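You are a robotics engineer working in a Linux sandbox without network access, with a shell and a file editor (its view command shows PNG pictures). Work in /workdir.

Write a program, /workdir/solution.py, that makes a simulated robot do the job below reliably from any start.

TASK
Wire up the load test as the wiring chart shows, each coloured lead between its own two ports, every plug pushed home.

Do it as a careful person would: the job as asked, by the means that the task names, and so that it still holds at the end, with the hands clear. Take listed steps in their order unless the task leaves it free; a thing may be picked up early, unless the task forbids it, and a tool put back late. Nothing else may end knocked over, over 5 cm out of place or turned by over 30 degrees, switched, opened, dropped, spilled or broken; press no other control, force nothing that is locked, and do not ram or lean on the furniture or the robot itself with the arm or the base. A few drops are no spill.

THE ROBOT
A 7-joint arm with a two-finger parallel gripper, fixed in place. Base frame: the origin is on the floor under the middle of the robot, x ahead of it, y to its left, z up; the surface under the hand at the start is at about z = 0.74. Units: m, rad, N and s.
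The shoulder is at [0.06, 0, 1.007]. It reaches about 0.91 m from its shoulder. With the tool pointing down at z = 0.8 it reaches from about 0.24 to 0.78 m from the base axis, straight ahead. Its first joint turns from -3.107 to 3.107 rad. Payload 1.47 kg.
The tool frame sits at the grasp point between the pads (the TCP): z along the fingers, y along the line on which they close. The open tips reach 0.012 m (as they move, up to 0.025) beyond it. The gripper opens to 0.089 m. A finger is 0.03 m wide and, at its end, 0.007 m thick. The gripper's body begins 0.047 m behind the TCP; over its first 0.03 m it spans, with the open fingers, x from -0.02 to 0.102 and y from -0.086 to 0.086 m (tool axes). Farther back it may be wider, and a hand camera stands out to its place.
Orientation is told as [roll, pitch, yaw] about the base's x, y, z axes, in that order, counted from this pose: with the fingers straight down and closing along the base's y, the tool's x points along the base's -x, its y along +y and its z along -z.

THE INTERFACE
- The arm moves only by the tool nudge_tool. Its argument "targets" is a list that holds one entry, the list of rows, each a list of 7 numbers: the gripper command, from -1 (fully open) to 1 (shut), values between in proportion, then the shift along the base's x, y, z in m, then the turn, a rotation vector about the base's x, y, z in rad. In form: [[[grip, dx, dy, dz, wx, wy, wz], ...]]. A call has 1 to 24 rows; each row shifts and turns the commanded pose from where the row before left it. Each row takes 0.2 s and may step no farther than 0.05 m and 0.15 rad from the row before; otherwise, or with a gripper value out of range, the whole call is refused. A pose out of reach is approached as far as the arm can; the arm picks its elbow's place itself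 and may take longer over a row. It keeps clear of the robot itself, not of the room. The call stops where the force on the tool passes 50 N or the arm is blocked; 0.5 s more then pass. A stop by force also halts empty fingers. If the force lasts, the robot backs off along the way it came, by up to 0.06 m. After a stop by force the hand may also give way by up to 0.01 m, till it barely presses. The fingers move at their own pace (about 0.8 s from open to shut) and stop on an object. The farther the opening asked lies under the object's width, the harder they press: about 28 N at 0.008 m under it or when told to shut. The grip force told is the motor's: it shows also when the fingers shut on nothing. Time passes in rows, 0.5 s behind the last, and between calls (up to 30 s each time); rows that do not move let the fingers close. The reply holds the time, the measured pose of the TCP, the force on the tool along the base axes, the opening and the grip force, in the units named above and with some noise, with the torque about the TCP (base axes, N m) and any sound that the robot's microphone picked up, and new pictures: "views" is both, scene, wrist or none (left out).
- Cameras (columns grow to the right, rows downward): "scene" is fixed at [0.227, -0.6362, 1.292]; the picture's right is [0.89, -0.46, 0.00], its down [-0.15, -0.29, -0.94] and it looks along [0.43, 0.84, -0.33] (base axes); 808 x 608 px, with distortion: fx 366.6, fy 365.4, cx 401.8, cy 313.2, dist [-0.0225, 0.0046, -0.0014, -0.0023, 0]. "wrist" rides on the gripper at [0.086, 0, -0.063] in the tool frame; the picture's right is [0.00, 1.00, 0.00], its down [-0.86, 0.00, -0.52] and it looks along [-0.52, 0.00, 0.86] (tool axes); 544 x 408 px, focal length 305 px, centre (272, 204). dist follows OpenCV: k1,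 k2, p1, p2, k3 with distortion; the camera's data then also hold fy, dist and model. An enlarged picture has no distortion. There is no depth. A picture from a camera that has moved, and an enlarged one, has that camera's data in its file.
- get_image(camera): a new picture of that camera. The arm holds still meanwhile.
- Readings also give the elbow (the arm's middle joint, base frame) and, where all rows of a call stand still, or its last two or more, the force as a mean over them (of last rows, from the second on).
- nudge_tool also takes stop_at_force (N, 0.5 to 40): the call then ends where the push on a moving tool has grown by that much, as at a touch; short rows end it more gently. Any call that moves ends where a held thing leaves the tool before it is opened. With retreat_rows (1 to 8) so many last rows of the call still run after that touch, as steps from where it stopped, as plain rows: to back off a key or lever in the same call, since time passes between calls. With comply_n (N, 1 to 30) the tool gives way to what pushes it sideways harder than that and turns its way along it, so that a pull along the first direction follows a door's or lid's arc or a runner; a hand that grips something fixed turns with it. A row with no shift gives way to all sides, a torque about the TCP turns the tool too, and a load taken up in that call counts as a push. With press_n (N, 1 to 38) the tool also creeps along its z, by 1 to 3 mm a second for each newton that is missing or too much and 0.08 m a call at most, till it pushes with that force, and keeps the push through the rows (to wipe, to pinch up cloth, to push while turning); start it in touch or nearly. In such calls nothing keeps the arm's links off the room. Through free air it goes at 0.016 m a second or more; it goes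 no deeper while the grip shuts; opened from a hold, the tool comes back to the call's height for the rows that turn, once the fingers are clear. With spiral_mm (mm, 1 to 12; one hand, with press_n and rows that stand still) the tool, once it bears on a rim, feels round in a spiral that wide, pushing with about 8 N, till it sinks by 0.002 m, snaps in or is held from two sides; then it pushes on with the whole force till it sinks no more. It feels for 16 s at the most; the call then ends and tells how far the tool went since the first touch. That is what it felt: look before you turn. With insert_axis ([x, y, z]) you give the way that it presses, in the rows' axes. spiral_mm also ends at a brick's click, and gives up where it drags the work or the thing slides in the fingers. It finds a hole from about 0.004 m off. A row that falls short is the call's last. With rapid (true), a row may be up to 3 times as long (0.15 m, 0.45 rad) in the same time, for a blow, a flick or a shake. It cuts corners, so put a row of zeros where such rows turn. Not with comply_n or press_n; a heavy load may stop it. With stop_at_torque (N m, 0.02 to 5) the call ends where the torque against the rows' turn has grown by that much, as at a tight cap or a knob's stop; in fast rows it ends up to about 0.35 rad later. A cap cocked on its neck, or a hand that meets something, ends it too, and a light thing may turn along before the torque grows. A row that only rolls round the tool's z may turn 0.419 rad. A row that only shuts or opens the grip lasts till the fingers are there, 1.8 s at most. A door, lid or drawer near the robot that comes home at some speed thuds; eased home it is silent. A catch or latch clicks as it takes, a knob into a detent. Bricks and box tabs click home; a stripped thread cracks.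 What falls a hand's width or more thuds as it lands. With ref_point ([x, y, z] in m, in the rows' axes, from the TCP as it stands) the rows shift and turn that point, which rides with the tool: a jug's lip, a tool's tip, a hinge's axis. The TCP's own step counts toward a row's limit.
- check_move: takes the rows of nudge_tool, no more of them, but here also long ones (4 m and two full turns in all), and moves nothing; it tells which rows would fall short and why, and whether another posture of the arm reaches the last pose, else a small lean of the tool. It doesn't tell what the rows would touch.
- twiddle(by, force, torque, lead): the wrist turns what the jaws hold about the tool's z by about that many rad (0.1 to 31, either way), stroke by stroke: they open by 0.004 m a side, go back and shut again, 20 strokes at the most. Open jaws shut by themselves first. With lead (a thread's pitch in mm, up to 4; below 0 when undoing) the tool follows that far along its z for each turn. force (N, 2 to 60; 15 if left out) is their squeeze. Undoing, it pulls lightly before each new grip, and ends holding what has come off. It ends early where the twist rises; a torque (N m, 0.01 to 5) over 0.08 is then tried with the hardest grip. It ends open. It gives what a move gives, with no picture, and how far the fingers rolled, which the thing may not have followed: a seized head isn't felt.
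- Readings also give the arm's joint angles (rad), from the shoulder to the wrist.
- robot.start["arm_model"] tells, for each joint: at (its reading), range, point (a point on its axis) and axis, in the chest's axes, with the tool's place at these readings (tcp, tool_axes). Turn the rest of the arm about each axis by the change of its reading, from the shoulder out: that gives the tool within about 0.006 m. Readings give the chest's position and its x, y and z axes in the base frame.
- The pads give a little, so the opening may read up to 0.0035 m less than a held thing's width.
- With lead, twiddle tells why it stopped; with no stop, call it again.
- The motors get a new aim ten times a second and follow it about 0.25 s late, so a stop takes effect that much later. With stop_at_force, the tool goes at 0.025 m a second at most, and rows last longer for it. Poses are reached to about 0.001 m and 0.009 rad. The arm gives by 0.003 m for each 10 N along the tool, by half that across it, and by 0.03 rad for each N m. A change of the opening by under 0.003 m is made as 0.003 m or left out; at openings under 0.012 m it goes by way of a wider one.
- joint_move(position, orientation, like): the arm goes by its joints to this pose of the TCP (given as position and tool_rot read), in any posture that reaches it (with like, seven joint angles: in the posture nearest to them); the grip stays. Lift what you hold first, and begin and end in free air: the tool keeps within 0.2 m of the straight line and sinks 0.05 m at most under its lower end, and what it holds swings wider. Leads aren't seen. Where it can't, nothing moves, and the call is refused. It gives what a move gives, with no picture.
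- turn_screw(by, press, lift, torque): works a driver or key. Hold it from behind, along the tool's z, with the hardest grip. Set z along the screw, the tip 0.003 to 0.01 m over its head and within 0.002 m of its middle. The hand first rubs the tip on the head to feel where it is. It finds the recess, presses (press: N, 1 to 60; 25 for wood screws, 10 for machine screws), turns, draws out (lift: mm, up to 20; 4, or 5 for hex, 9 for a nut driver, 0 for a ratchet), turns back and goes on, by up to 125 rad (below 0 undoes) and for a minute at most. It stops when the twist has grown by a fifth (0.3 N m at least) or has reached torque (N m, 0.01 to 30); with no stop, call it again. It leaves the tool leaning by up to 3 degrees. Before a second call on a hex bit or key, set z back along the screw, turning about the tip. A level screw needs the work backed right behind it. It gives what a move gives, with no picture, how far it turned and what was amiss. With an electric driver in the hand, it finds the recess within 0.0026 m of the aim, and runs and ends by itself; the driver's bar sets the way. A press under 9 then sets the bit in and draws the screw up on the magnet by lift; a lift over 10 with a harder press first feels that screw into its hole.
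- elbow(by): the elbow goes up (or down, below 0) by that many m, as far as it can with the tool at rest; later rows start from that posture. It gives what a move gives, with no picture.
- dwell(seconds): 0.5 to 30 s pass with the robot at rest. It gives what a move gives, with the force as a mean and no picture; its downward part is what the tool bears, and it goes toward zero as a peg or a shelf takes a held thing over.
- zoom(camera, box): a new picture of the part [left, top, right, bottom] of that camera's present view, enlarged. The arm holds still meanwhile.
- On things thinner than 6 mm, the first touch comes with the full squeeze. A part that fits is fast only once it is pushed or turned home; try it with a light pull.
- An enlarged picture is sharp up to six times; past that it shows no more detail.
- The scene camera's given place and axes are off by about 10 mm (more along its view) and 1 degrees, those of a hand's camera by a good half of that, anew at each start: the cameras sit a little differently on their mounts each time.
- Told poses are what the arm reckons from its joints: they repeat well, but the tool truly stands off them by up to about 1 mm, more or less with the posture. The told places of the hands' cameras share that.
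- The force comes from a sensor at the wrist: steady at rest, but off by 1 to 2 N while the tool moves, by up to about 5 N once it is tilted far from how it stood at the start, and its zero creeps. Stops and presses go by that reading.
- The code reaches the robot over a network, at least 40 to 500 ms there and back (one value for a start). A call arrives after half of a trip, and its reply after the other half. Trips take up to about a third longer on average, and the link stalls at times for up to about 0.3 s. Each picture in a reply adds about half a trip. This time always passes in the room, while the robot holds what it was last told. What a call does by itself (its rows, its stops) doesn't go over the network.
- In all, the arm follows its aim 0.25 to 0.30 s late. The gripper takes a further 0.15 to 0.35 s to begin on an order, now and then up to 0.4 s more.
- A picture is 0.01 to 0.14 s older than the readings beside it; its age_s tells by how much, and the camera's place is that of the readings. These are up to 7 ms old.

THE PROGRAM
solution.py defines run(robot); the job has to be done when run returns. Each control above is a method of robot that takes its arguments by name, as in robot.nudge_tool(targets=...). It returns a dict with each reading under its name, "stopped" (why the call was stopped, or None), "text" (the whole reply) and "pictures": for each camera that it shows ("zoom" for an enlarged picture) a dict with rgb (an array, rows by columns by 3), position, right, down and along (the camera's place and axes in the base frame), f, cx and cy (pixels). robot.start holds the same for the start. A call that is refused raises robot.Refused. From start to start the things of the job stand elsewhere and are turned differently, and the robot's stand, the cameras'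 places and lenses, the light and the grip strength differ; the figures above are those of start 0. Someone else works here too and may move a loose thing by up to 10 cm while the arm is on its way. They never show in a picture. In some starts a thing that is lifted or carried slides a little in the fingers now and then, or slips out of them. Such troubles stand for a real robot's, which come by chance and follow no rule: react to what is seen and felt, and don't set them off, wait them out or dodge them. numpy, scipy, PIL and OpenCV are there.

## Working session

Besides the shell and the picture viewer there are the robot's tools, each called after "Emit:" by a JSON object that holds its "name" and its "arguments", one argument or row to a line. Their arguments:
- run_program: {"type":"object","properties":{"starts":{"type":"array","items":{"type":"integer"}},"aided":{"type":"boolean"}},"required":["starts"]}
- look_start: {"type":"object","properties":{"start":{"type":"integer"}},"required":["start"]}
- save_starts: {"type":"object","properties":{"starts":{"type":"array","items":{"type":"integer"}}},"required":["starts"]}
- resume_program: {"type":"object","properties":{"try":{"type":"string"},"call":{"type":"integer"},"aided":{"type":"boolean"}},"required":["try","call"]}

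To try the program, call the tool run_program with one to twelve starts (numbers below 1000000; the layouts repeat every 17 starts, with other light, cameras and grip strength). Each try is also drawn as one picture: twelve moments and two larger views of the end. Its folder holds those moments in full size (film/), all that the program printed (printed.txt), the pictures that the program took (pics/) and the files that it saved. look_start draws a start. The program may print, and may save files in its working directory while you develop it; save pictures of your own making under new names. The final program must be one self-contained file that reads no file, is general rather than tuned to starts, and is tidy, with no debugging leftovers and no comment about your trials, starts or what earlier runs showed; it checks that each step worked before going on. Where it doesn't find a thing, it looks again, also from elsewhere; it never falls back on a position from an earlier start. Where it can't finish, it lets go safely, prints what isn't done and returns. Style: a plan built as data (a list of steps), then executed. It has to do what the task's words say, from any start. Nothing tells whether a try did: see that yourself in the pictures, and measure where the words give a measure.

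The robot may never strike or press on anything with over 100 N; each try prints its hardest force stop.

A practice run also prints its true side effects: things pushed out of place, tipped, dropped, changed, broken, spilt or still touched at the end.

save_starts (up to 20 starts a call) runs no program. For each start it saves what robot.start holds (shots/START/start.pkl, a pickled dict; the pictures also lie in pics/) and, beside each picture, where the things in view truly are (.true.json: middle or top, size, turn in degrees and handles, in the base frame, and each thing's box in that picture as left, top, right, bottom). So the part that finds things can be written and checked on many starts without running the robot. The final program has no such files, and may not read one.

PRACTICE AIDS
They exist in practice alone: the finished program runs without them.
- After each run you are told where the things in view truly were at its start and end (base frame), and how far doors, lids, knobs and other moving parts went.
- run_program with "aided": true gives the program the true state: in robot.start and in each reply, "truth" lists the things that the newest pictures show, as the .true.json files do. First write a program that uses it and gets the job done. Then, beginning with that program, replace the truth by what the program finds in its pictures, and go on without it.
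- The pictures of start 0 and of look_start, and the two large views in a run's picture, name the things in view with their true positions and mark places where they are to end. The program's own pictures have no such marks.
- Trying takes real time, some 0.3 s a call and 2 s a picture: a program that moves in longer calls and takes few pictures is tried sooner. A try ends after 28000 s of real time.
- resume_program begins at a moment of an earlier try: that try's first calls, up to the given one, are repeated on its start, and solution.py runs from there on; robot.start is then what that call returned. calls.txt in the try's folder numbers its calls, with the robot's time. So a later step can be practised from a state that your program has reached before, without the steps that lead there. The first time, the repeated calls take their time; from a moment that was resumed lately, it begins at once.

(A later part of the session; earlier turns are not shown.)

Emit:
{"name": "run_program", "arguments": {
  "starts": [34,36,37,39,40,43,45,46,47,48,49,50]
}}

```text
start 34: the program ran to its end; ended at 1416 s after 875 calls; force stops 0; side effects: none; picture: runs/016_start34/film.png
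truly, at the start (base frame, m): red lead middle [0.355, 0.283, 0.742]; red plug middle [0.398, 0.419, 0.746], turned -31.0 degrees; red plug middle [0.456, 0.383, 0.746], turned -31.0 degrees; yellow lead middle [0.223, 0.435, 0.742]; yellow plug middle [0.313, 0.545, 0.746], turned -53.0 degrees; yellow plug middle [0.354, 0.491, 0.746], turned -53.0 degrees; black lead middle [0.501, 0.144, 0.742]; black plug middle [0.59, 0.255, 0.746], turned -52.0 degrees; black plug middle [0.631, 0.201, 0.746], turned -52.0 degrees; green lead middle [0.404, 0.202, 0.742]; green plug middle [0.488, 0.317, 0.746], turned -50.0 degrees; green plug middle [0.532, 0.264, 0.746], turned -50.0 degrees; orange lead middle [0.688, -0.087, 0.742]; orange plug middle [0.739, 0.047, 0.746], turned -35.0 degrees; orange plug middle [0.795, 0.008, 0.746], turned -35.0 degrees; blue lead middle [0.584, 0.017, 0.742]
truly, at the end (base frame, m): red lead middle [0.333, 0.416, 0.76]; red plug middle [0.443, 0.465, 0.786], turned -45.0 degrees; red plug middle [0.34, 0.567, 0.786], turned -45.0 degrees; yellow lead middle [0.39, 0.366, 0.77]; yellow plug middle [0.567, 0.34, 0.786], turned -45.0 degrees; yellow plug middle [0.376, 0.532, 0.786], turned -45.0 degrees; black lead middle [0.445, 0.276, 0.765]; black plug middle [0.475, 0.433, 0.786], turned -45.0 degrees; black plug middle [0.597, 0.31, 0.786], turned -45.0 degrees; green lead middle [0.467, 0.27, 0.754]; green plug middle [0.507, 0.401, 0.786], turned -45.0 degrees; green plug middle [0.627, 0.281, 0.786], turned -45.0 degrees; orange lead middle [0.64, 0.09, 0.764]; orange plug middle [0.657, 0.251, 0.786], turned -45.0 degrees; orange plug middle [0.776, 0.133, 0.786], turned -45.0 degrees; blue lead middle [0.653, 0.07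, 0.761]

start 36: the program ran to its end; ended at 1263 s after 792 calls; force stops 0; side effects: none; picture: runs/016_start36/film.png
truly, at the start (base frame, m): red lead middle [0.205, 0.496, 0.742]; red plug middle [0.29, 0.61, 0.746], turned -51.0 degrees; red plug middle [0.333, 0.557, 0.746], turned -51.0 degrees; yellow lead middle [0.012, 0.579, 0.742]; yellow plug middle [0.13, 0.658, 0.746], turned -70.0 degrees; yellow plug middle [0.154, 0.594, 0.746], turned -70.0 degrees; black lead middle [0.314, 0.351, 0.743]; black plug middle [0.444, 0.411, 0.746], turned -77.0 degrees; black plug middle [0.455, 0.343, 0.746], turned -81.0 degrees; green lead middle [0.245, 0.386, 0.743]; green plug middle [0.345, 0.493, 0.746], turned -58.0 degrees; green plug middle [0.373, 0.437, 0.747], turned -49.0 degrees; orange lead middle [0.46, 0.076, 0.741]; orange plug middle [0.509, 0.209, 0.746], turned -37.0 degrees; orange plug middle [0.566, 0.171, 0.746], turned -34.0 degrees; blue lead middle [0.492, 0.191, 0.742]
truly, at the end (base frame, m): red lead middle [0.224, 0.595, 0.76]; red plug middle [0.337, 0.641, 0.786], turned -45.0 degrees; red plug middle [0.235, 0.744, 0.786], turned -45.0 degrees; yellow lead middle [0.284, 0.543, 0.772]; yellow plug middle [0.462, 0.517, 0.786], turned -45.0 degrees; yellow plug middle [0.27, 0.709, 0.786], turned -45.0 degrees; black lead middle [0.35, 0.466, 0.766]; black plug middle [0.491, 0.488, 0.786], turned -45.0 degrees; black plug middle [0.369, 0.61, 0.786], turned -45.0 degrees; green lead middle [0.361, 0.433, 0.76]; green plug middle [0.401, 0.578, 0.786], turned -45.0 degrees; green plug middle [0.52, 0.457, 0.786], turned -45.0 degrees; orange lead middle [0.522, 0.271, 0.762]; orange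 plug middle [0.551, 0.428, 0.786], turned -45.0 degrees; orange plug middle [0.669, 0.309, 0.786], turned -45.0 degrees; blue lead middle [0.539, 0.258, 0.762]

start 37: the program ran to its end; ended at 1179 s after 760 calls; force stops 0; side effects: none; picture: runs/016_start37/film.png
truly, at the start (base frame, m): red lead middle [0.211, 0.442, 0.742]; red plug middle [0.274, 0.562, 0.746], turned -35.0 degrees; red plug middle [0.335, 0.525, 0.746], turned -46.0 degrees; yellow lead middle [0.137, 0.499, 0.742]; yellow plug middle [0.163, 0.639, 0.746], turned -21.0 degrees; yellow plug middle [0.224, 0.611, 0.746], turned -25.0 degrees; black lead middle [0.28, 0.282, 0.743]; black plug middle [0.38, 0.382, 0.746], turned -57.0 degrees; black plug middle [0.417, 0.324, 0.746], turned -60.0 degrees; green lead middle [0.263, 0.362, 0.743]; green plug middle [0.337, 0.485, 0.746], turned -44.0 degrees; green plug middle [0.384, 0.436, 0.746], turned -45.0 degrees; orange lead middle [0.596, -0.02, 0.742]; orange plug middle [0.604, 0.122, 0.746], turned -17.0 degrees; orange plug middle [0.669, 0.102, 0.746], turned -17.0 degrees; blue lead middle [0.401, 0.118, 0.742]
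truly, at the end (base frame, m): red lead middle [0.168, 0.554, 0.761]; red plug middle [0.199, 0.708, 0.786], turned -45.0 degrees; red plug middle [0.302, 0.606, 0.786], turned -45.0 degrees; yellow lead middle [0.244, 0.496, 0.765]; yellow plug middle [0.235, 0.674, 0.786], turned -45.0 degrees; yellow plug middle [0.426, 0.482, 0.786], turned -45.0 degrees; black lead middle [0.308, 0.415, 0.76]; black plug middle [0.333, 0.574, 0.786], turned -45.0 degrees; black plug middle [0.456, 0.452, 0.786], turned -45.0 degrees; green lead middle [0.323, 0.399, 0.761]; green plug middle [0.365, 0.542, 0.786], turned -45.0 degrees; green plug middle [0.485, 0.422, 0.786], turned -45.0 degrees; orange lead middle [0.498, 0.249, 0.769]; orange plug middle [0.516, 0.393, 0.786], turned 136.0 degrees; orange plug middle [0.634, 0.274, 0.786], turned -45.0 degrees; blue lead middle [0.503, 0.229, 0.764]

start 39: the program ran to its end; ended at 1130 s after 802 calls; force stops 0; side effects: none; picture: runs/016_start39/film.png
truly, at the start (base frame, m): red lead middle [0.382, 0.285, 0.743]; red plug middle [0.534, 0.332, 0.746], turned -81.0 degrees; red plug middle [0.504, 0.263, 0.746], turned -86.0 degrees; yellow lead middle [0.307, 0.412, 0.742]; yellow plug middle [0.45, 0.409, 0.746], turned -105.0 degrees; yellow plug middle [0.432, 0.343, 0.746], turned -105.0 degrees; black lead middle [0.405, 0.011, 0.744]; black plug middle [0.542, 0.015, 0.747], turned 98.0 degrees; black plug middle [0.525, -0.048, 0.746], turned 62.0 degrees; green lead middle [0.367, 0.197, 0.742]; green plug middle [0.51, 0.188, 0.746], turned -105.0 degrees; green plug middle [0.489, 0.124, 0.746], turned -108.0 degrees; orange lead middle [0.369, -0.319, 0.742]; orange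 plug middle [0.509, -0.292, 0.746], turned -93.0 degrees; orange plug middle [0.505, -0.36, 0.746], turned -93.0 degrees; blue lead middle [0.411, -0.106, 0.742]
truly, at the end (base frame, m): red lead middle [0.461, 0.322, 0.759]; red plug middle [0.591, 0.41, 0.786], turned -90.0 degrees; red plug middle [0.592, 0.265, 0.786], turned -90.0 degrees; yellow lead middle [0.477, 0.226, 0.773]; yellow plug middle [0.592, 0.089, 0.786], turned -90.0 degrees; yellow plug middle [0.592, 0.36, 0.786], turned 90.0 degrees; black lead middle [0.502, 0.099, 0.773]; black plug middle [0.592, 0.22, 0.786], turned 90.0 degrees; black plug middle [0.592, 0.047, 0.786], turned 90.0 degrees; green lead middle [0.462, 0.097, 0.759]; green plug middle [0.592, 0.175, 0.786], turned -90.0 degrees; green plug middle [0.591, 0.005, 0.786], turned -90.0 degrees; orange lead middle [0.476, -0.117, 0.772]; orange plug middle [0.592, -0.037, 0.786], turned 91.0 degrees; orange plug middle [0.592, -0.205, 0.786], turned -90.0 degrees; blue lead middle [0.466, -0.177, 0.757]

start 40: the program ran to its end; ended at 1283 s after 840 calls; force stops 0; side effects: none; picture: runs/016_start40/film.png
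truly, at the start (base frame, m): red lead middle [0.393, 0.358, 0.742]; red plug middle [0.52, 0.421, 0.746], turned -77.0 degrees; red plug middle [0.535, 0.355, 0.746], turned -78.0 degrees; yellow lead middle [0.346, 0.588, 0.742]; yellow plug middle [0.483, 0.551, 0.746], turned -119.0 degrees; yellow plug middle [0.451, 0.491, 0.746], turned -119.0 degrees; black lead middle [0.405, 0.05, 0.744]; black plug middle [0.542, 0.085, 0.746], turned -93.0 degrees; black plug middle [0.539, 0.017, 0.746], turned -93.0 degrees; green lead middle [0.377, 0.151, 0.742]; green plug middle [0.501, 0.22, 0.746], turned -74.0 degrees; green plug middle [0.519, 0.155, 0.746], turned -74.0 degrees; orange lead middle [0.42, -0.266, 0.742]; orange plug middle [0.551, -0.21, 0.746], turned -80.0 degrees; orange plug middle [0.562, -0.277, 0.746], turned -80.0 degrees; blue lead middle [0.302, -0.008, 0.742]
truly, at the end (base frame, m): red lead middle [0.464, 0.418, 0.759]; red plug middle [0.592, 0.51, 0.786], turned -90.0 degrees; red plug middle [0.592, 0.365, 0.786], turned -90.0 degrees; yellow lead middle [0.474, 0.321, 0.764]; yellow plug middle [0.592, 0.46, 0.786], turned -90.0 degrees; yellow plug middle [0.592, 0.189, 0.786], turned -90.0 degrees; black lead middle [0.502, 0.168, 0.769]; black plug middle [0.592, 0.32, 0.786], turned -90.0 degrees; black plug middle [0.592, 0.147, 0.786], turned -90.0 degrees; green lead middle [0.463, 0.197, 0.757]; green plug middle [0.592, 0.275, 0.786], turned -90.0 degrees; green plug middle [0.592, 0.105, 0.786], turned -90.0 degrees; orange lead middle [0.476, -0.022, 0.773]; orange plug middle [0.592, 0.063, 0.786], turned 91.0 degrees; orange plug middle [0.592, -0.105, 0.786], turned -90.0 degrees; blue lead middle [0.472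, -0.032, 0.762]

start 43: the program ran to its end; ended at 1968 s after 1066 calls; force stops 0; side effects: none; picture: runs/016_start43/film.png
truly, at the start (base frame, m): red lead middle [0.131, 0.354, 0.743]; red plug middle [0.159, 0.498, 0.746], turned -25.0 degrees; red plug middle [0.221, 0.458, 0.747], turned -22.0 degrees; yellow lead middle [0.05, 0.572, 0.742]; yellow plug middle [0.125, 0.693, 0.746], turned -46.0 degrees; yellow plug middle [0.173, 0.644, 0.746], turned -46.0 degrees; black lead middle [0.221, 0.377, 0.743]; black plug middle [0.337, 0.459, 0.746], turned -68.0 degrees; black plug middle [0.362, 0.396, 0.746], turned -68.0 degrees; green lead middle [0.13, 0.505, 0.743]; green plug middle [0.234, 0.599, 0.746], turned -62.0 degrees; green plug middle [0.265, 0.539, 0.746], turned -63.0 degrees; orange lead middle [0.427, 0.125, 0.743]; orange plug middle [0.531, 0.23, 0.746], turned -58.0 degrees; orange plug middle [0.557, 0.165, 0.746], turned -52.0 degrees; blue lead middle [0.403, 0.161, 0.744]
truly, at the end (base frame, m): red lead middle [0.091, 0.638, 0.76]; red plug middle [0.129, 0.78, 0.786], turned -45.0 degrees; red plug middle [0.231, 0.677, 0.786], turned -45.0 degrees; yellow lead middle [0.175, 0.586, 0.763]; yellow plug middle [0.164, 0.744, 0.786], turned -45.0 degrees; yellow plug middle [0.356, 0.553, 0.786], turned -45.0 degrees; black lead middle [0.235, 0.557, 0.762]; black plug middle [0.263, 0.645, 0.786], turned -45.0 degrees; black plug middle [0.385, 0.523, 0.786], turned -46.0 degrees; green lead middle [0.251, 0.547, 0.771]; green plug middle [0.294, 0.613, 0.786], turned -45.0 degrees; green plug middle [0.415, 0.493, 0.786], turned -46.0 degrees; orange lead middle [0.408, 0.313, 0.763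]; orange plug middle [0.445, 0.464, 0.786], turned -45.0 degrees; orange plug middle [0.563, 0.344, 0.786], turned -45.0 degrees; blue lead middle [0.437, 0.287, 0.761]

start 45: the program ran to its end; ended at 2078 s after 1308 calls; force stops 1, the hardest at 63 N; side effects: none; picture: runs/016_start45/film.png
truly, at the start (base frame, m): red lead middle [0.163, 0.474, 0.742]; red plug middle [0.183, 0.613, 0.746], turned -25.0 degrees; red plug middle [0.245, 0.592, 0.746], turned -24.0 degrees; yellow lead middle [0.006, 0.553, 0.742]; yellow plug middle [0.051, 0.688, 0.746], turned -32.0 degrees; yellow plug middle [0.109, 0.652, 0.746], turned -32.0 degrees; black lead middle [0.377, 0.259, 0.743]; black plug middle [0.419, 0.395, 0.746], turned -30.0 degrees; black plug middle [0.478, 0.36, 0.746], turned -34.0 degrees; green lead middle [0.215, 0.458, 0.744]; green plug middle [0.34, 0.528, 0.746], turned -75.0 degrees; green plug middle [0.357, 0.461, 0.746], turned -70.0 degrees; orange lead middle [0.442, 0.03, 0.742]; orange plug middle [0.487, 0.165, 0.746], turned -32.0 degrees; orange plug middle [0.545, 0.129, 0.746], turned -32.0 degrees; blue lead middle [0.413, 0.203, 0.743]
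truly, at the end (base frame, m): red lead middle [0.124, 0.597, 0.761]; red plug middle [0.164, 0.744, 0.786], turned -45.0 degrees; red plug middle [0.267, 0.642, 0.786], turned -45.0 degrees; yellow lead middle [0.225, 0.543, 0.772]; yellow plug middle [0.391, 0.517, 0.786], turned -45.0 degrees; yellow plug middle [0.199, 0.709, 0.786], turned -45.0 degrees; black lead middle [0.337, 0.45, 0.776]; black plug middle [0.421, 0.487, 0.786], turned -45.0 degrees; black plug middle [0.298, 0.61, 0.786], turned -44.0 degrees; green lead middle [0.293, 0.452, 0.769]; green plug middle [0.33, 0.578, 0.786], turned -45.0 degrees; green plug middle [0.45, 0.458, 0.786], turned -45.0 degrees; orange lead middle [0.431, 0.303, 0.761]; orange plug middle [0.48, 0.428, 0.786], turned -45.0 degrees; orange plug middle [0.598, 0.309, 0.786], turned -45.0 degrees; blue lead middle [0.466, 0.323, 0.775]

start 46: the program ran to its end; ended at 1185 s after 835 calls; force stops 0; side effects: none; picture: runs/016_start46/film.png
truly, at the start (base frame, m): red lead middle [0.058, 0.398, 0.741]; red plug middle [0.15, 0.508, 0.747], turned -55.0 degrees; red plug middle [0.19, 0.449, 0.746], turned -50.0 degrees; yellow lead middle [-0.02, 0.548, 0.742]; yellow plug middle [0.022, 0.684, 0.746], turned -31.0 degrees; yellow plug middle [0.08, 0.649, 0.746], turned -31.0 degrees; black lead middle [0.289, 0.356, 0.742]; black plug middle [0.352, 0.484, 0.746], turned -40.0 degrees; black plug middle [0.404, 0.44, 0.746], turned -40.0 degrees; green lead middle [0.138, 0.464, 0.742]; green plug middle [0.224, 0.578, 0.746], turned -52.0 degrees; green plug middle [0.267, 0.525, 0.746], turned -52.0 degrees; orange lead middle [0.501, 0.12, 0.742]; orange plug middle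 [0.524, 0.26, 0.746], turned -23.0 degrees; orange plug middle [0.587, 0.233, 0.746], turned -23.0 degrees; blue lead middle [0.303, 0.243, 0.742]
truly, at the end (base frame, m): red lead middle [0.142, 0.621, 0.762]; red plug middle [0.128, 0.779, 0.786], turned -45.0 degrees; red plug middle [0.231, 0.677, 0.786], turned -45.0 degrees; yellow lead middle [0.19, 0.584, 0.768]; yellow plug middle [0.356, 0.553, 0.786], turned -45.0 degrees; yellow plug middle [0.164, 0.744, 0.786], turned -45.0 degrees; black lead middle [0.262, 0.49, 0.762]; black plug middle [0.385, 0.523, 0.786], turned -45.0 degrees; black plug middle [0.263, 0.645, 0.786], turned -45.0 degrees; green lead middle [0.249, 0.484, 0.759]; green plug middle [0.295, 0.614, 0.786], turned -45.0 degrees; green plug middle [0.415, 0.493, 0.786], turned -45.0 degrees; orange lead middle [0.441, 0.306, 0.766]; orange plug middle [0.564, 0.345, 0.786], turned -45.0 degrees; orange plug middle [0.445, 0.463, 0.786], turned -45.0 degrees; blue lead middle [0.438, 0.286, 0.761]

start 47: the program ran to its end; ended at 1581 s after 911 calls; force stops 0; side effects: none; picture: runs/016_start47/film.png
truly, at the start (base frame, m): red lead middle [0.348, 0.298, 0.743]; red plug middle [0.489, 0.283, 0.746], turned -105.0 degrees; red plug middle [0.466, 0.22, 0.746], turned -110.0 degrees; yellow lead middle [0.38, 0.358, 0.743]; yellow plug middle [0.483, 0.455, 0.746], turned -63.0 degrees; yellow plug middle [0.516, 0.396, 0.746], turned -67.0 degrees; black lead middle [0.408, -0.029, 0.742]; black plug middle [0.529, 0.046, 0.746], turned -72.0 degrees; black plug middle [0.55, -0.019, 0.746], turned -72.0 degrees; green lead middle [0.343, 0.154, 0.742]; green plug middle [0.48, 0.116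, 0.746], turned -119.0 degrees; green plug middle [0.447, 0.057, 0.746], turned -119.0 degrees; orange lead middle [0.292, -0.199, 0.742]; orange plug middle [0.433, -0.221, 0.746], turned -113.0 degrees; orange plug middle [0.407, -0.284, 0.746], turned -113.0 degrees; blue lead middle [0.37, -0.19, 0.747]
truly, at the end (base frame, m): red lead middle [0.505, 0.295, 0.775]; red plug middle [0.592, 0.41, 0.786], turned -89.0 degrees; yellow lead middle [0.514, 0.228, 0.777]; yellow plug middle [0.592, 0.36, 0.786], turned -90.0 degrees; yellow plug middle [0.592, 0.089, 0.786], turned -90.0 degrees; black lead middle [0.462, 0.124, 0.762]; black plug middle [0.592, 0.047, 0.786], turned -90.0 degrees; green lead middle [0.462, 0.104, 0.762]; green plug middle [0.592, 0.005, 0.786], turned -90.0 degrees; orange lead middle [0.466, -0.127, 0.774]; orange plug middle [0.592, -0.205, 0.786], turned 90.0 degrees; orange plug middle [0.592, -0.037, 0.786], turned -90.0 degrees; blue lead middle [0.462, -0.162, 0.764]; blue plug middle [0.592, -0.079, 0.786], turned -90.0 degrees; blue plug middle [0.592, -0.255, 0.786], turned -90.0 degrees

start 48: the program ran to its end; ended at 1331 s after 762 calls; force stops 0; side effects: none; picture: runs/016_start48/film.png
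truly, at the start (base frame, m): red lead middle [0.453, 0.071, 0.742]; red plug middle [0.582, 0.012, 0.746], turned -128.0 degrees; red plug middle [0.54, -0.041, 0.746], turned -128.0 degrees; yellow lead middle [0.37, 0.104, 0.743]; yellow plug middle [0.487, 0.184, 0.746], turned -69.0 degrees; yellow plug middle [0.513, 0.118, 0.747], turned -73.0 degrees; black lead middle [0.432, -0.268, 0.742]; black plug middle [0.574, -0.259, 0.746], turned -100.0 degrees; black plug middle [0.562, -0.326, 0.746], turned -100.0 degrees; green lead middle [0.379, -0.154, 0.742]; green plug middle [0.521, -0.145, 0.746], turned -100.0 degrees; green plug middle [0.509, -0.212, 0.746], turned -100.0 degrees; orange lead middle [0.393, -0.596, 0.742]; orange plug middle [0.513, -0.52, 0.746], turned -71.0 degrees; orange plug middle [0.534, -0.585, 0.746], turned -71.0 degrees; blue lead middle [0.467, -0.442, 0.742]
truly, at the end (base frame, m): red lead middle [0.53, 0.089, 0.761]; red plug middle [0.642, 0.015, 0.786], turned -90.0 degrees; red plug middle [0.642, 0.16, 0.786], turned -90.0 degrees; yellow lead middle [0.531, -0.012, 0.769]; yellow plug middle [0.642, -0.161, 0.786], turned -90.0 degrees; yellow plug middle [0.642, 0.11, 0.786], turned -90.0 degrees; black lead middle [0.511, -0.115, 0.763]; black plug middle [0.642, -0.03, 0.786], turned -90.0 degrees; black plug middle [0.642, -0.203, 0.786], turned -90.0 degrees; green lead middle [0.512, -0.148, 0.761]; green plug middle [0.641, -0.075, 0.786], turned -90.0 degrees; green plug middle [0.642, -0.245, 0.786], turned -90.0 degrees; orange lead middle [0.51, -0.368, 0.763]; orange plug middle [0.641, -0.287, 0.786], turned -90.0 degrees; orange plug middle [0.642, -0.455, 0.786], turned -90.0 degrees;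 blue lead middle [0.511, -0.416, 0.762]

start 49: the program ran to its end; ended at 258 s after 168 calls; force stops 0; side effects: none; picture: runs/016_start49/film.png
truly, at the start (base frame, m): red lead middle [0.185, 0.326, 0.742]; red plug middle [0.229, 0.461, 0.746], turned -32.0 degrees; red plug middle [0.287, 0.425, 0.746], turned -32.0 degrees; yellow lead middle [0.12, 0.394, 0.742]; yellow plug middle [0.124, 0.537, 0.746], turned -15.0 degrees; yellow plug middle [0.19, 0.518, 0.746], turned -15.0 degrees; black lead middle [0.385, 0.181, 0.742]; black plug middle [0.445, 0.309, 0.746], turned -39.0 degrees; black plug middle [0.498, 0.267, 0.746], turned -39.0 degrees; green lead middle [0.292, 0.369, 0.742]; green plug middle [0.345, 0.507, 0.746], turned -63.0 degrees; green plug middle [0.377, 0.447, 0.746], turned -63.0 degrees; orange lead middle [0.581, -0.032, 0.742]; orange plug middle [0.633, 0.1, 0.746], turned -35.0 degrees; orange plug middle [0.688, 0.061, 0.746], turned -35.0 degrees; blue lead middle [0.455, 0.117, 0.742]
truly, at the end (base frame, m): red lead middle [0.185, 0.326, 0.742]; red plug middle [0.229, 0.461, 0.746], turned -32.0 degrees; red plug middle [0.287, 0.425, 0.746], turned -32.0 degrees; yellow lead middle [0.12, 0.394, 0.742]; yellow plug middle [0.124, 0.537, 0.746], turned -15.0 degrees; yellow plug middle [0.19, 0.518, 0.746], turned -15.0 degrees; black lead middle [0.428, 0.256, 0.753]; black plug middle [0.443, 0.313, 0.746], turned -52.0 degrees; black plug middle [0.491, 0.416, 0.786], turned -45.0 degrees; green lead middle [0.292, 0.369, 0.742]; green plug middle [0.345, 0.507, 0.746], turned -63.0 degrees; green plug middle [0.377, 0.447, 0.746], turned -63.0 degrees; orange lead middle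 [0.581, -0.032, 0.742]; orange plug middle [0.633, 0.1, 0.746], turned -35.0 degrees; orange plug middle [0.688, 0.061, 0.746], turned -35.0 degrees; blue lead middle [0.472, 0.187, 0.753]

start 50: the program ran to its end; ended at 1424 s after 799 calls; force stops 0; side effects: none; picture: runs/016_start50/film.png
truly, at the start (base frame, m): red lead middle [0.343, 0.3, 0.742]; red plug middle [0.484, 0.313, 0.746], turned -99.0 degrees; red plug middle [0.474, 0.246, 0.746], turned -99.0 degrees; yellow lead middle [0.324, 0.427, 0.742]; yellow plug middle [0.464, 0.451, 0.746], turned -94.0 degrees; yellow plug middle [0.46, 0.383, 0.746], turned -94.0 degrees; black lead middle [0.395, 0.032, 0.742]; black plug middle [0.537, 0.032, 0.746], turned -104.0 degrees; black plug middle [0.521, -0.034, 0.746], turned -104.0 degrees; green lead middle [0.348, 0.124, 0.742]; green plug middle [0.489, 0.146, 0.746], turned -95.0 degrees; green plug middle [0.483, 0.078, 0.746], turned -95.0 degrees; orange lead middle [0.325, -0.234, 0.742]; orange plug middle [0.453, -0.171, 0.746], turned -78.0 degrees; orange plug middle [0.468, -0.238, 0.746], turned -78.0 degrees; blue lead middle [0.399, -0.152, 0.743]
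truly, at the end (base frame, m): red lead middle [0.463, 0.318, 0.759]; red plug middle [0.592, 0.41, 0.786], turned -90.0 degrees; red plug middle [0.593, 0.265, 0.786], turned -90.0 degrees; yellow lead middle [0.474, 0.221, 0.765]; yellow plug middle [0.592, 0.36, 0.786], turned -90.0 degrees; yellow plug middle [0.592, 0.089, 0.786], turned -90.0 degrees; black lead middle [0.461, 0.135, 0.762]; black plug middle [0.592, 0.22, 0.786], turned -90.0 degrees; black plug middle [0.592, 0.047, 0.786], turned -90.0 degrees; green lead middle [0.461, 0.099, 0.76]; green plug middle [0.592, 0.175, 0.786], turned -90.0 degrees; green plug middle [0.592, 0.005, 0.786], turned -90.0 degrees; orange lead middle [0.462, -0.138, 0.761]; orange plug middle [0.592, -0.037, 0.786], turned -90.0 degrees; orange plug middle [0.592, -0.205, 0.786], turned -90.0 degrees; blue lead middle [0.463, -0.159, 0.762]
```

```bash
cd /workdir && mkdir -p dev_016 && cp dev/p[0-9]*.py dev/hooks.py dev_016/ && python dev/rep.py -f $(cd runs; ls -d 016_*) | cut -c1-230; for r in runs/016_*; do cat $r/printed.txt | head -3; done
```

```text
== 016_start34 steps 15 shifts 2 SEATED 12 gaps [2.0, 0.5, 1.0, 0.0, 0.0, 2.0, 1.5, 0.0, 1.0, 0.5, 0.5, 1.0] real 1490
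red0  #394 (213,63,0) y14 m0.04 landed 12.0 dz21.3 landed 24.0 dz2.6 dz2.6 t8 o12.5 the lead did not follow
red0  #436 (213,57,0) y10 m0.04 landed 12.0 dz31.4 dz4.0 landed 24.0 dz22.5 dz3.7 dz3.7 t8 o12.5 I2 [2.2,-0.2,0.3] -0.2 P0.5,-0.0,0.76 S fr5 F14 d15.9 r-0.4 u-1.8 G2.0
bla6  #619  shift [467,70] -33 -> [440,81] 0 (14,0.02,0) dz0.1 dz-1.4
ora8  #764  shift [643,100] -8 -> [578,100] 0 (97,0.014,0) dz-0.2 dz-0.5
ora8  #795 (613,104,0) y-29 m0.09 landed 12.0 dz2.4 dz2.4 t8 o12.7 I2 [4.6,1.0,4.6] 5.6 P-0.1,-0.2,0.74 S fr8 F10 d14.7 r0.3 u-0.6 G1.0
== 016_start36 steps 13 shifts 1 SEATED 12 gaps [0.5, 1.0, 1.5, 0.5, 0.0, 0.0, 0.0, 1.5, 1.0, 1.0, 1.0, 2.0] real 1285
blu11 #683  shift [598,81] 18 -> [568,81] 0 (65,0.014,0) dz0.5 dz-1.9
== 016_start37 steps 12 shifts 0 SEATED 12 gaps [1.5, 0.5, 0.5, 0.5, 1.5, 0.5, 0.5, 1.5, 0.5, 0.0, 0.5, 0.5] real 1191
== 016_start39 steps 13 shifts 1 SEATED 12 gaps [2.0, 1.5, 0.5, 1.0, 0.0, 0.5, 0.5, 1.0, 1.0, 1.5, 1.0, 0.5] real 1197
yel1  #693  shift [54,197] 76 -> [27,185] 0 (5,0.02,0) dz-1.7 dz-3.1
== 016_start40 steps 14 shifts 2 SEATED 12 gaps [0.5, 0.5, 0.5, 0.5, 0.0, 0.5, 0.0, 0.5, 1.0, 0.5, 0.5, 0.5] real 1519
bla3  #517  shift [394,34] 19 -> [332,96] 0 (113,0.014,0) dz0.1 dz1.3
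yel1  #729  shift [-46,125] 73 -> [-46,95] 0 (4,0.02,0) dz-0.0 dz-2.1
== 016_start43 steps 20 shifts 5 SEATED 12 gaps [0.5, 1.5, 1.0, 0.0, 1.0, 0.5, 0.5, 1.0, 0.5, 0.5, 2.0, 1.5] real 2489
red2  #630  shift [243,105] -45 -> [264,154] -34 (24,0.02,48) dz5.0 dz5.4
red2  #661  shift [247,102] -41 -> [271,162] -34 (80,0.014,31) dz7.3 shift TUG shift [176,219] -> [79,270] 179 dz1.0 dz-1.4 something is under the fingers
gre7  #701 (180,88,0) y-32 m0.04 landed 12.0 dz9.9 landed 24.0 dz13.4 landed 36.0 dz24.2 dz11.0 something is under the fingers
red2  #806  shift TUG shift [150,198] -> [41,212] 172 dz1.0 dz-1.4
red2  #838  shift [250,124] -47 -> [169,90] 0 (15,0.02,36) dz8.8 shift TUG shift [175,159] -> [66,173] 114 dz1.1 dz-1.1 something is under the fingers
red2  #877 (202,125,3) y-36 m0.04 landed 12.0 dz2.2 dz2.2 t8 o12.9 shift [172,125] -14 -> [153,106] 0 (114,0.014,0) dz2.8 the lead did not follow
red2  #921 (185,106,0) y-21 m0.07 dz1.0 t8 o12.9 shift [161,121] -5 -> [136,111] 0 putdown the lead did not follow
red2  #960  shift [149,95] 4 -> [121,84] 0 (4,0.02,0) dz1.0 dz-0.9
== 016_start45 steps 29 shifts 8 stops so far: 1, the hardest at 63 N stops so far: 1, the hardest at 63 N real 2264
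bla3  #166  the arm cannot take the plug from where it lies
bla3  #309  the arm cannot take the plug from where it lies
bla6  #632  shift [496,62] 23 -> [535,78] 0 (5,0.02,13) dz0.6 dz-1.3
ora10 #725 (712,184,0) y-68 m0.07 dz0.7 t8 o12.3 I2 [1.1,-0.2,0.1] -0.2 P0.5,-0.9,0.75 U fr0 F14 d-0.0 r-0.3 u-0.4 I2 [-0.0,0.2,-0.1] -0.1 P0.5,-0.9,0.74 S fr3 F9 d16.0 r-0.1 u-0.3 G1.5
bla3  #796  shift [508,65] 26 -> [557,85] 0 (4,0.02,10) dz0.7 dz-1.4
bla3  #829  shift [557,85] 3 -> [519,123] 0 (4,0.02,7) dz0.5 dz-1.3
bla3  #864  shift TUG the lead lies where the hand cannot take it
bla3  #882  the arm cannot take the plug from where it lies
bla3  #910  shift [523,120] 4 -> [561,104] 0 (15,0.02,7) dz0.5 dz-1.2
bla3  #944 (564,100,0) y-15 m0.05 landed 24.0 dz0.4 dz0.4 t8 o12.3 shift [410,111] -9 -> [422,117] 0 putdown dz0.7 the lead did not follow
bla3  #990  the arm cannot take the plug from where it lies
bla3  #1014  shift [419,76] 39 -> [327,114] 0 (14,0.02,2) dz0.6 dz-1.2
bla3  #1050  the arm cannot take the plug from where it lies
bla3  #1075  the arm cannot take the plug from where it lies
bla3  #1100  shift TUG shift [376,204] -> [288,138] 55 dz0.3 dz-0.4
bla3  #1136  the arm cannot take the plug from where it lies
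bla3  #1164  the arm cannot take the plug from where it lies
bla3  #1192  shift [428,94] 16 -> [398,123] 0 (15,0.02,6) dz0.7 dz-1.7
== 016_start46 steps 14 shifts 2 SEATED 12 gaps [1.5, 0.5, 0.5, 0.0, 0.0, 0.0, 0.0, 0.5, 0.5, 0.5, 0.0, 0.5] real 1400
red2  #689  shift [273,208] -85 -> [273,166] 0 (57,0.014,0) dz0.1 dz-2.1
red2  #724  shift [307,198] -74 -> [389,164] 0 (24,0.02,9) dz2.5 dz0.9
== 016_start47 steps 16 shifts 3 SEATED 12 gaps [0.5, 1.0, 0.5, 0.0, 0.0, 1.0, 0.0, 0.5, 1.0, 0.5, 1.0, 0.5] real 1589
ora10 #337 (692,200,0) y-23 m0.04 dz0.6 t8 o12.4 the lead did not follow
ora10 #669  shift [629,174] -24 -> [671,174] 0 (5,0.02,4) dz0.7 dz-1.3
yel5  #759  shift [11,74] 65 -> [-37,94] 0 (73,0.014,1) dz0.3 dz-1.4
yel5  #800  shift [-5,70] 28 -> [-33,81] 0 (14,0.02,6) dz0.4 dz-1.5
== 016_start48 steps 12 shifts 0 SEATED 12 gaps [0.5, 0.5, 0.5, 0.0, 1.0, 0.5, 0.0, 0.0, 1.5, 1.5, 1.5, 0.5] real 1291
== 016_start49 steps 3 shifts 0 Not done, or not confirmed: the orange lead in the load's + port. Not done, or not confirmed: the blue lead in the load's - port. real 256
== 016_start50 steps 13 shifts 1 SEATED 12 gaps [0.5, 0.5, 0.5, 0.0, 1.0, 1.0, 0.0, 1.0, 1.0, 0.5, 0.5, 0.5] real 1346
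yel1  #689  shift [-25,154] 76 -> [-25,124] 0 (4,0.02,0) dz0.9 dz-1.1
```

```bash
cd /workdir && tail -32 runs/016_start49/out.txt | cut -c1-420; echo ======; grep -n -E 'stops so far|force stop|50 N' runs/016_start45/out.txt | head -3 | cut -c1-400; echo; grep -E '^\s+\[(16[6-9]|17[0-9])\]' runs/016_start45/out.txt | cut -c1-420
```

```text
   [150] t=229.8 nudge [-49.2 148.1   0.3]  -> [0.5767, 0.1931, 0.9955] [-0.004, 0.112, 0.782] F[0.0, -0.3, 0.7] o0.0888 g0.1 q7=2.768 ez=1.264 
   [151] t=230.9 dwell  {'seconds': 0.5} -> [0.5765, 0.1936, 0.9952] [-0.002, 0.11, 0.785] F[0.1, -0.3, 0.3] o0.0888 g0.0 q7=2.766 ez=1.264  mean force: [0.2, -0.25, 0.32]
   [152] get_image  
   [153] t=232.9 nudge [-170.    56.7   -0. ]  -> [0.4052, 0.2493, 0.9946] [0.002, 0.105, 0.786] F[0.5, 0.0, 0.3] o0.0888 g0.2 q7=2.981 ez=1.303 
   [154] t=234.0 dwell  {'seconds': 0.5} -> [0.4053, 0.2497, 0.9948] [0.0, 0.103, 0.786] F[0.1, 0.1, 0.4] o0.0888 g0.1 q7=2.983 ez=1.303  mean force: [0.19, 0.12, 0.35]
   [155] get_image  
   [156] t=237.9 nudge [-55.3 170.3   0.4]  -> [0.3505, 0.4202, 0.9959] [-0.002, 0.105, 0.784] F[0.5, -0.3, 0.5] o0.0888 g0.1 q7=2.611 ez=1.1301 
   [157] t=239.1 dwell  {'seconds': 0.5} -> [0.3504, 0.4202, 0.9959] [0.0, 0.103, 0.785] F[0.4, -0.2, 0.4] o0.0888 g0.1 q7=2.609 ez=1.1301  mean force: [0.35, -0.2, 0.44]
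   [158] get_image  
   [159] t=242.0 nudge [-196.    73.7   -0.7]  -> [0.1537, 0.4939, 0.9954] [0.002, 0.105, 1.183] F[0.4, -0.1, 0.4] o0.0888 g0.0 q7=2.513 ez=1.0 
   [160] t=243.1 dwell  {'seconds': 0.5} -> [0.154, 0.4941, 0.995] [0.004, 0.105, 1.183] F[0.0, 0.1, 0.7] o0.0888 g0.1 q7=2.515 ez=1.0  mean force: [0.07, 0.03, 0.69]
   [161] get_image  
   [162] t=244.3 elbow  {'by': 0.25} -> [0.154, 0.4941, 0.995] [0.004, 0.105, 1.183] F[0.1, 0.0, 0.8] o0.0888 g0.1 q7=2.515 ez=1.0  out of reach, approached as far as the arm can: row 1
   [163] t=246.1 nudge [-59.  141.4   0.2]  -> [0.0951, 0.6357, 0.9956] [0.0, 0.106, 1.305] F[0.3, -0.2, 0.6] o0.0888 g0.2 q7=3.002 ez=1.088 
   [164] t=247.2 dwell  {'seconds': 0.5} -> [0.0953, 0.6357, 0.9954] [-0.002, 0.106, 1.305] F[0.2, -0.2, 0.5] o0.0888 g0.0 q7=3.002 ez=1.088  mean force: [0.22, -0.09, 0.41]
   [165] get_image  
>> scene 10 + 2 [('red', 213, 154, 0.04, 28), ('red', 147, 170, 0.02, 0), ('ora', 687, 139, 0.01, 54), ('ora', 754, 128, 0.05, 92), ('yel', 79, 157, 0.04, 0), ('yel', 20, 191, 0.05, 0), ('gre', 194, 55, 0.03, 0), ('gre', 259, 76, 0.02, 0), ('blu', 580, 113, 0.01, 0), ('bla', 402, 122, 0.07, 1)]
STEP ('yellow', 5) plug_in 0
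   [166] t=255.7 nudge [0. 0. 0.]  -> [0.0953, 0.6357, 0.9955] [-0.002, 0.106, 1.305] F[0.3, -0.1, 0.5] o0.0199 g0.1 q7=3.002 ez=1.088  mean force: [0.24, -0.08, 0.41]
   [167] t=257.7 nudge [ 0.  0. 30.] {'stop_at_force': 7.0} -> [0.0952, 0.6345, 1.0246] [0.0, 0.103, 1.306] F[0.4, -0.3, 0.5] o0.0199 g0.0 q7=3.063 ez=1.129 
Stopped: it found no way there; nothing moved
Not done, or not confirmed: the red lead in the ammeter's 10 A port.
Not done, or not confirmed: the yellow lead in the ammeter's COM port.
Not done, or not confirmed: the red lead in the supply's + port.
Not done, or not confirmed: the black lead in the supply's - port.
Not done, or not confirmed: the green lead in the supply's EARTH port.
Not done, or not confirmed: the yellow lead in the adapter's IN + port.
Not done, or not confirmed: the green lead in the adapter's EARTH port.
Not done, or not confirmed: the orange lead in the adapter's OUT + port.
Not done, or not confirmed: the orange lead in the load's + port.
Not done, or not confirmed: the blue lead in the load's - port.
real 256.5927186012268
======
1398:   [1115] t=1778.4 nudge [-260.5  179.7  124.2]  -> [0.1992, 0.5052, 0.9323] [0.035, 0.066, 1.548] F[-6.7, 1.5, 4.0] o0.0889 g0.1 q7=2.946 ez=1.2751 stopped in row 7: the force on the tool passed its limit at 63 N (the readings are from after the stop); the commanded pose is now the measured one stops so far: 1, the hardest at 63 N
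1399:   [1116] t=1779.3 nudge [ 0.   0.  37.7]  -> [0.2116, 0.4993, 0.9639] [0.028, 0.079, 1.529] F[-1.0, -1.7, -0.6] o0.0889 g0.0 q7=2.943 ez=1.278  stops so far: 1, the hardest at 63 N
1400:   [1117] t=1786.2 joint  {'position': [0.03827298546483976, 0.35934375859250556, 1.007], 'orientation': [0.0, -0.1499999999999999, 1.1811858439480467], 'like': [1.6311858439480464, -0.3, 0.0, 2.2, 0.0, 1.0, -2.7]} -> [0.0378, 0.359, 1.0067] [0.001, -0.152, 1.18] F[-1.0, -1.6, 0.1] o0.0889 g0.0 q7=-2.519 ez=1.2871  stops so far: 1, the hardest at 63 N

   [166] t=247.9 joint  {'position': [0.27157981537858533, 0.29126273658737006, 1.007], 'orientation': [-2.7755575615628914e-17, -0.15000000000000013, 0.49255633718927994], 'like': [0.9425563371892799, -0.3, 0.0, 2.2, 0.0, 1.0, -2.7]} -> [0.2718, 0.2912, 1.007] [0.002, -0.148, 0.494] F[-0.1, 0.1, -0.7] o0.0889 g0.0 q7=-2.601 ez=1.289 
   [167] t=251.3 nudge [  89.8  124.  -165.1]  -> [0.3616, 0.4155, 0.8411] [-0.005, -0.141, 1.056] F[-0.2, -0.2, -0.6] o0.0205 g0.1 q7=-2.519 ez=1.1721 
   [168] check_move  would fall short: row 4, 5 (row 4: joint 1 at its end (1 is at the shoulder); short by 0.13 m and 0.227 rad; another posture of the arm reaches the last pose)
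   [169] t=252.9 nudge [  0.    0.  128.9]  -> [0.3621, 0.415, 0.9708] [-0.005, -0.143, 1.054] F[-0.2, -0.1, -0.3] o0.0205 g0.0 q7=-2.632 ez=1.207 
   [170] t=259.5 joint  {'position': [0.27157981537858533, 0.29126273658737006, 1.007], 'orientation': [0.0, -0.1499999999999999, 1.39255633718928], 'like': [0.9425563371892799, -0.3, 0.0, 2.2, 0.0, 1.0, 2.7]} -> [0.2712, 0.2909, 1.0071] [0.0, -0.152, 1.393] F[-0.2, -0.1, -0.5] o0.0205 g0.1 q7=2.548 ez=1.2881 
   [171] t=261.6 nudge [  90.4  124.3 -165.2]  -> [0.362, 0.4153, 0.8411] [-0.001, -0.14, 1.053] F[-0.4, -0.1, -0.6] o0.0205 g0.1 q7=3.079 ez=1.2788 
   [172] check_move  would fall short: row 4, 5 (row 4: the arm would meet the robot's body; short by 0.043 m and 0.07 rad; another posture of the arm reaches the last pose)
   [173] t=262.5 nudge [0. 0. 0.]  -> [0.3621, 0.415, 0.8416] [-0.001, -0.14, 1.053] F[-0.3, -0.1, -0.5] o0.0205 g0.1 q7=3.077 ez=1.28  mean force: [-0.29, -0.12, -0.43]
   [174] t=264.4 nudge [ 0.  0. 30.] {'stop_at_force': 7.0} -> [0.3621, 0.4153, 0.8719] [-0.001, -0.14, 1.053] F[-0.2, -0.1, -0.5] o0.0205 g0.1 q7=3.061 ez=1.286 
   [175] t=267.4 nudge [ 193.1 -297.8  122.7]  -> [0.5551, 0.1174, 0.9948] [0.002, 0.11, 0.787] F[-0.3, -0.2, -0.6] o0.0889 g0.0 q7=2.62 ez=1.2849 
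   [176] t=268.6 dwell  {'seconds': 0.5} -> [0.5549, 0.1172, 0.995] [0.0, 0.11, 0.787] F[-0.3, 0.4, -0.4] o0.0889 g0.1 q7=2.62 ez=1.2849  mean force: [-0.25, 0.24, -0.47]
   [177] get_image  
   [178] t=270.3 nudge [-49.2 148.8  -0.4]  -> [0.5058, 0.2659, 0.9947] [0.0, 0.101, 0.78] F[-0.1, 0.0, -0.3] o0.0889 g0.1 q7=2.925 ez=1.2801 
   [179] t=271.4 dwell  {'seconds': 0.5} -> [0.5057, 0.266, 0.9947] [0.003, 0.1, 0.782] F[-0.2, 0.2, -0.3] o0.0889 g0.1 q7=2.922 ez=1.2801  mean force: [-0.21, 0.31, -0.39]
```

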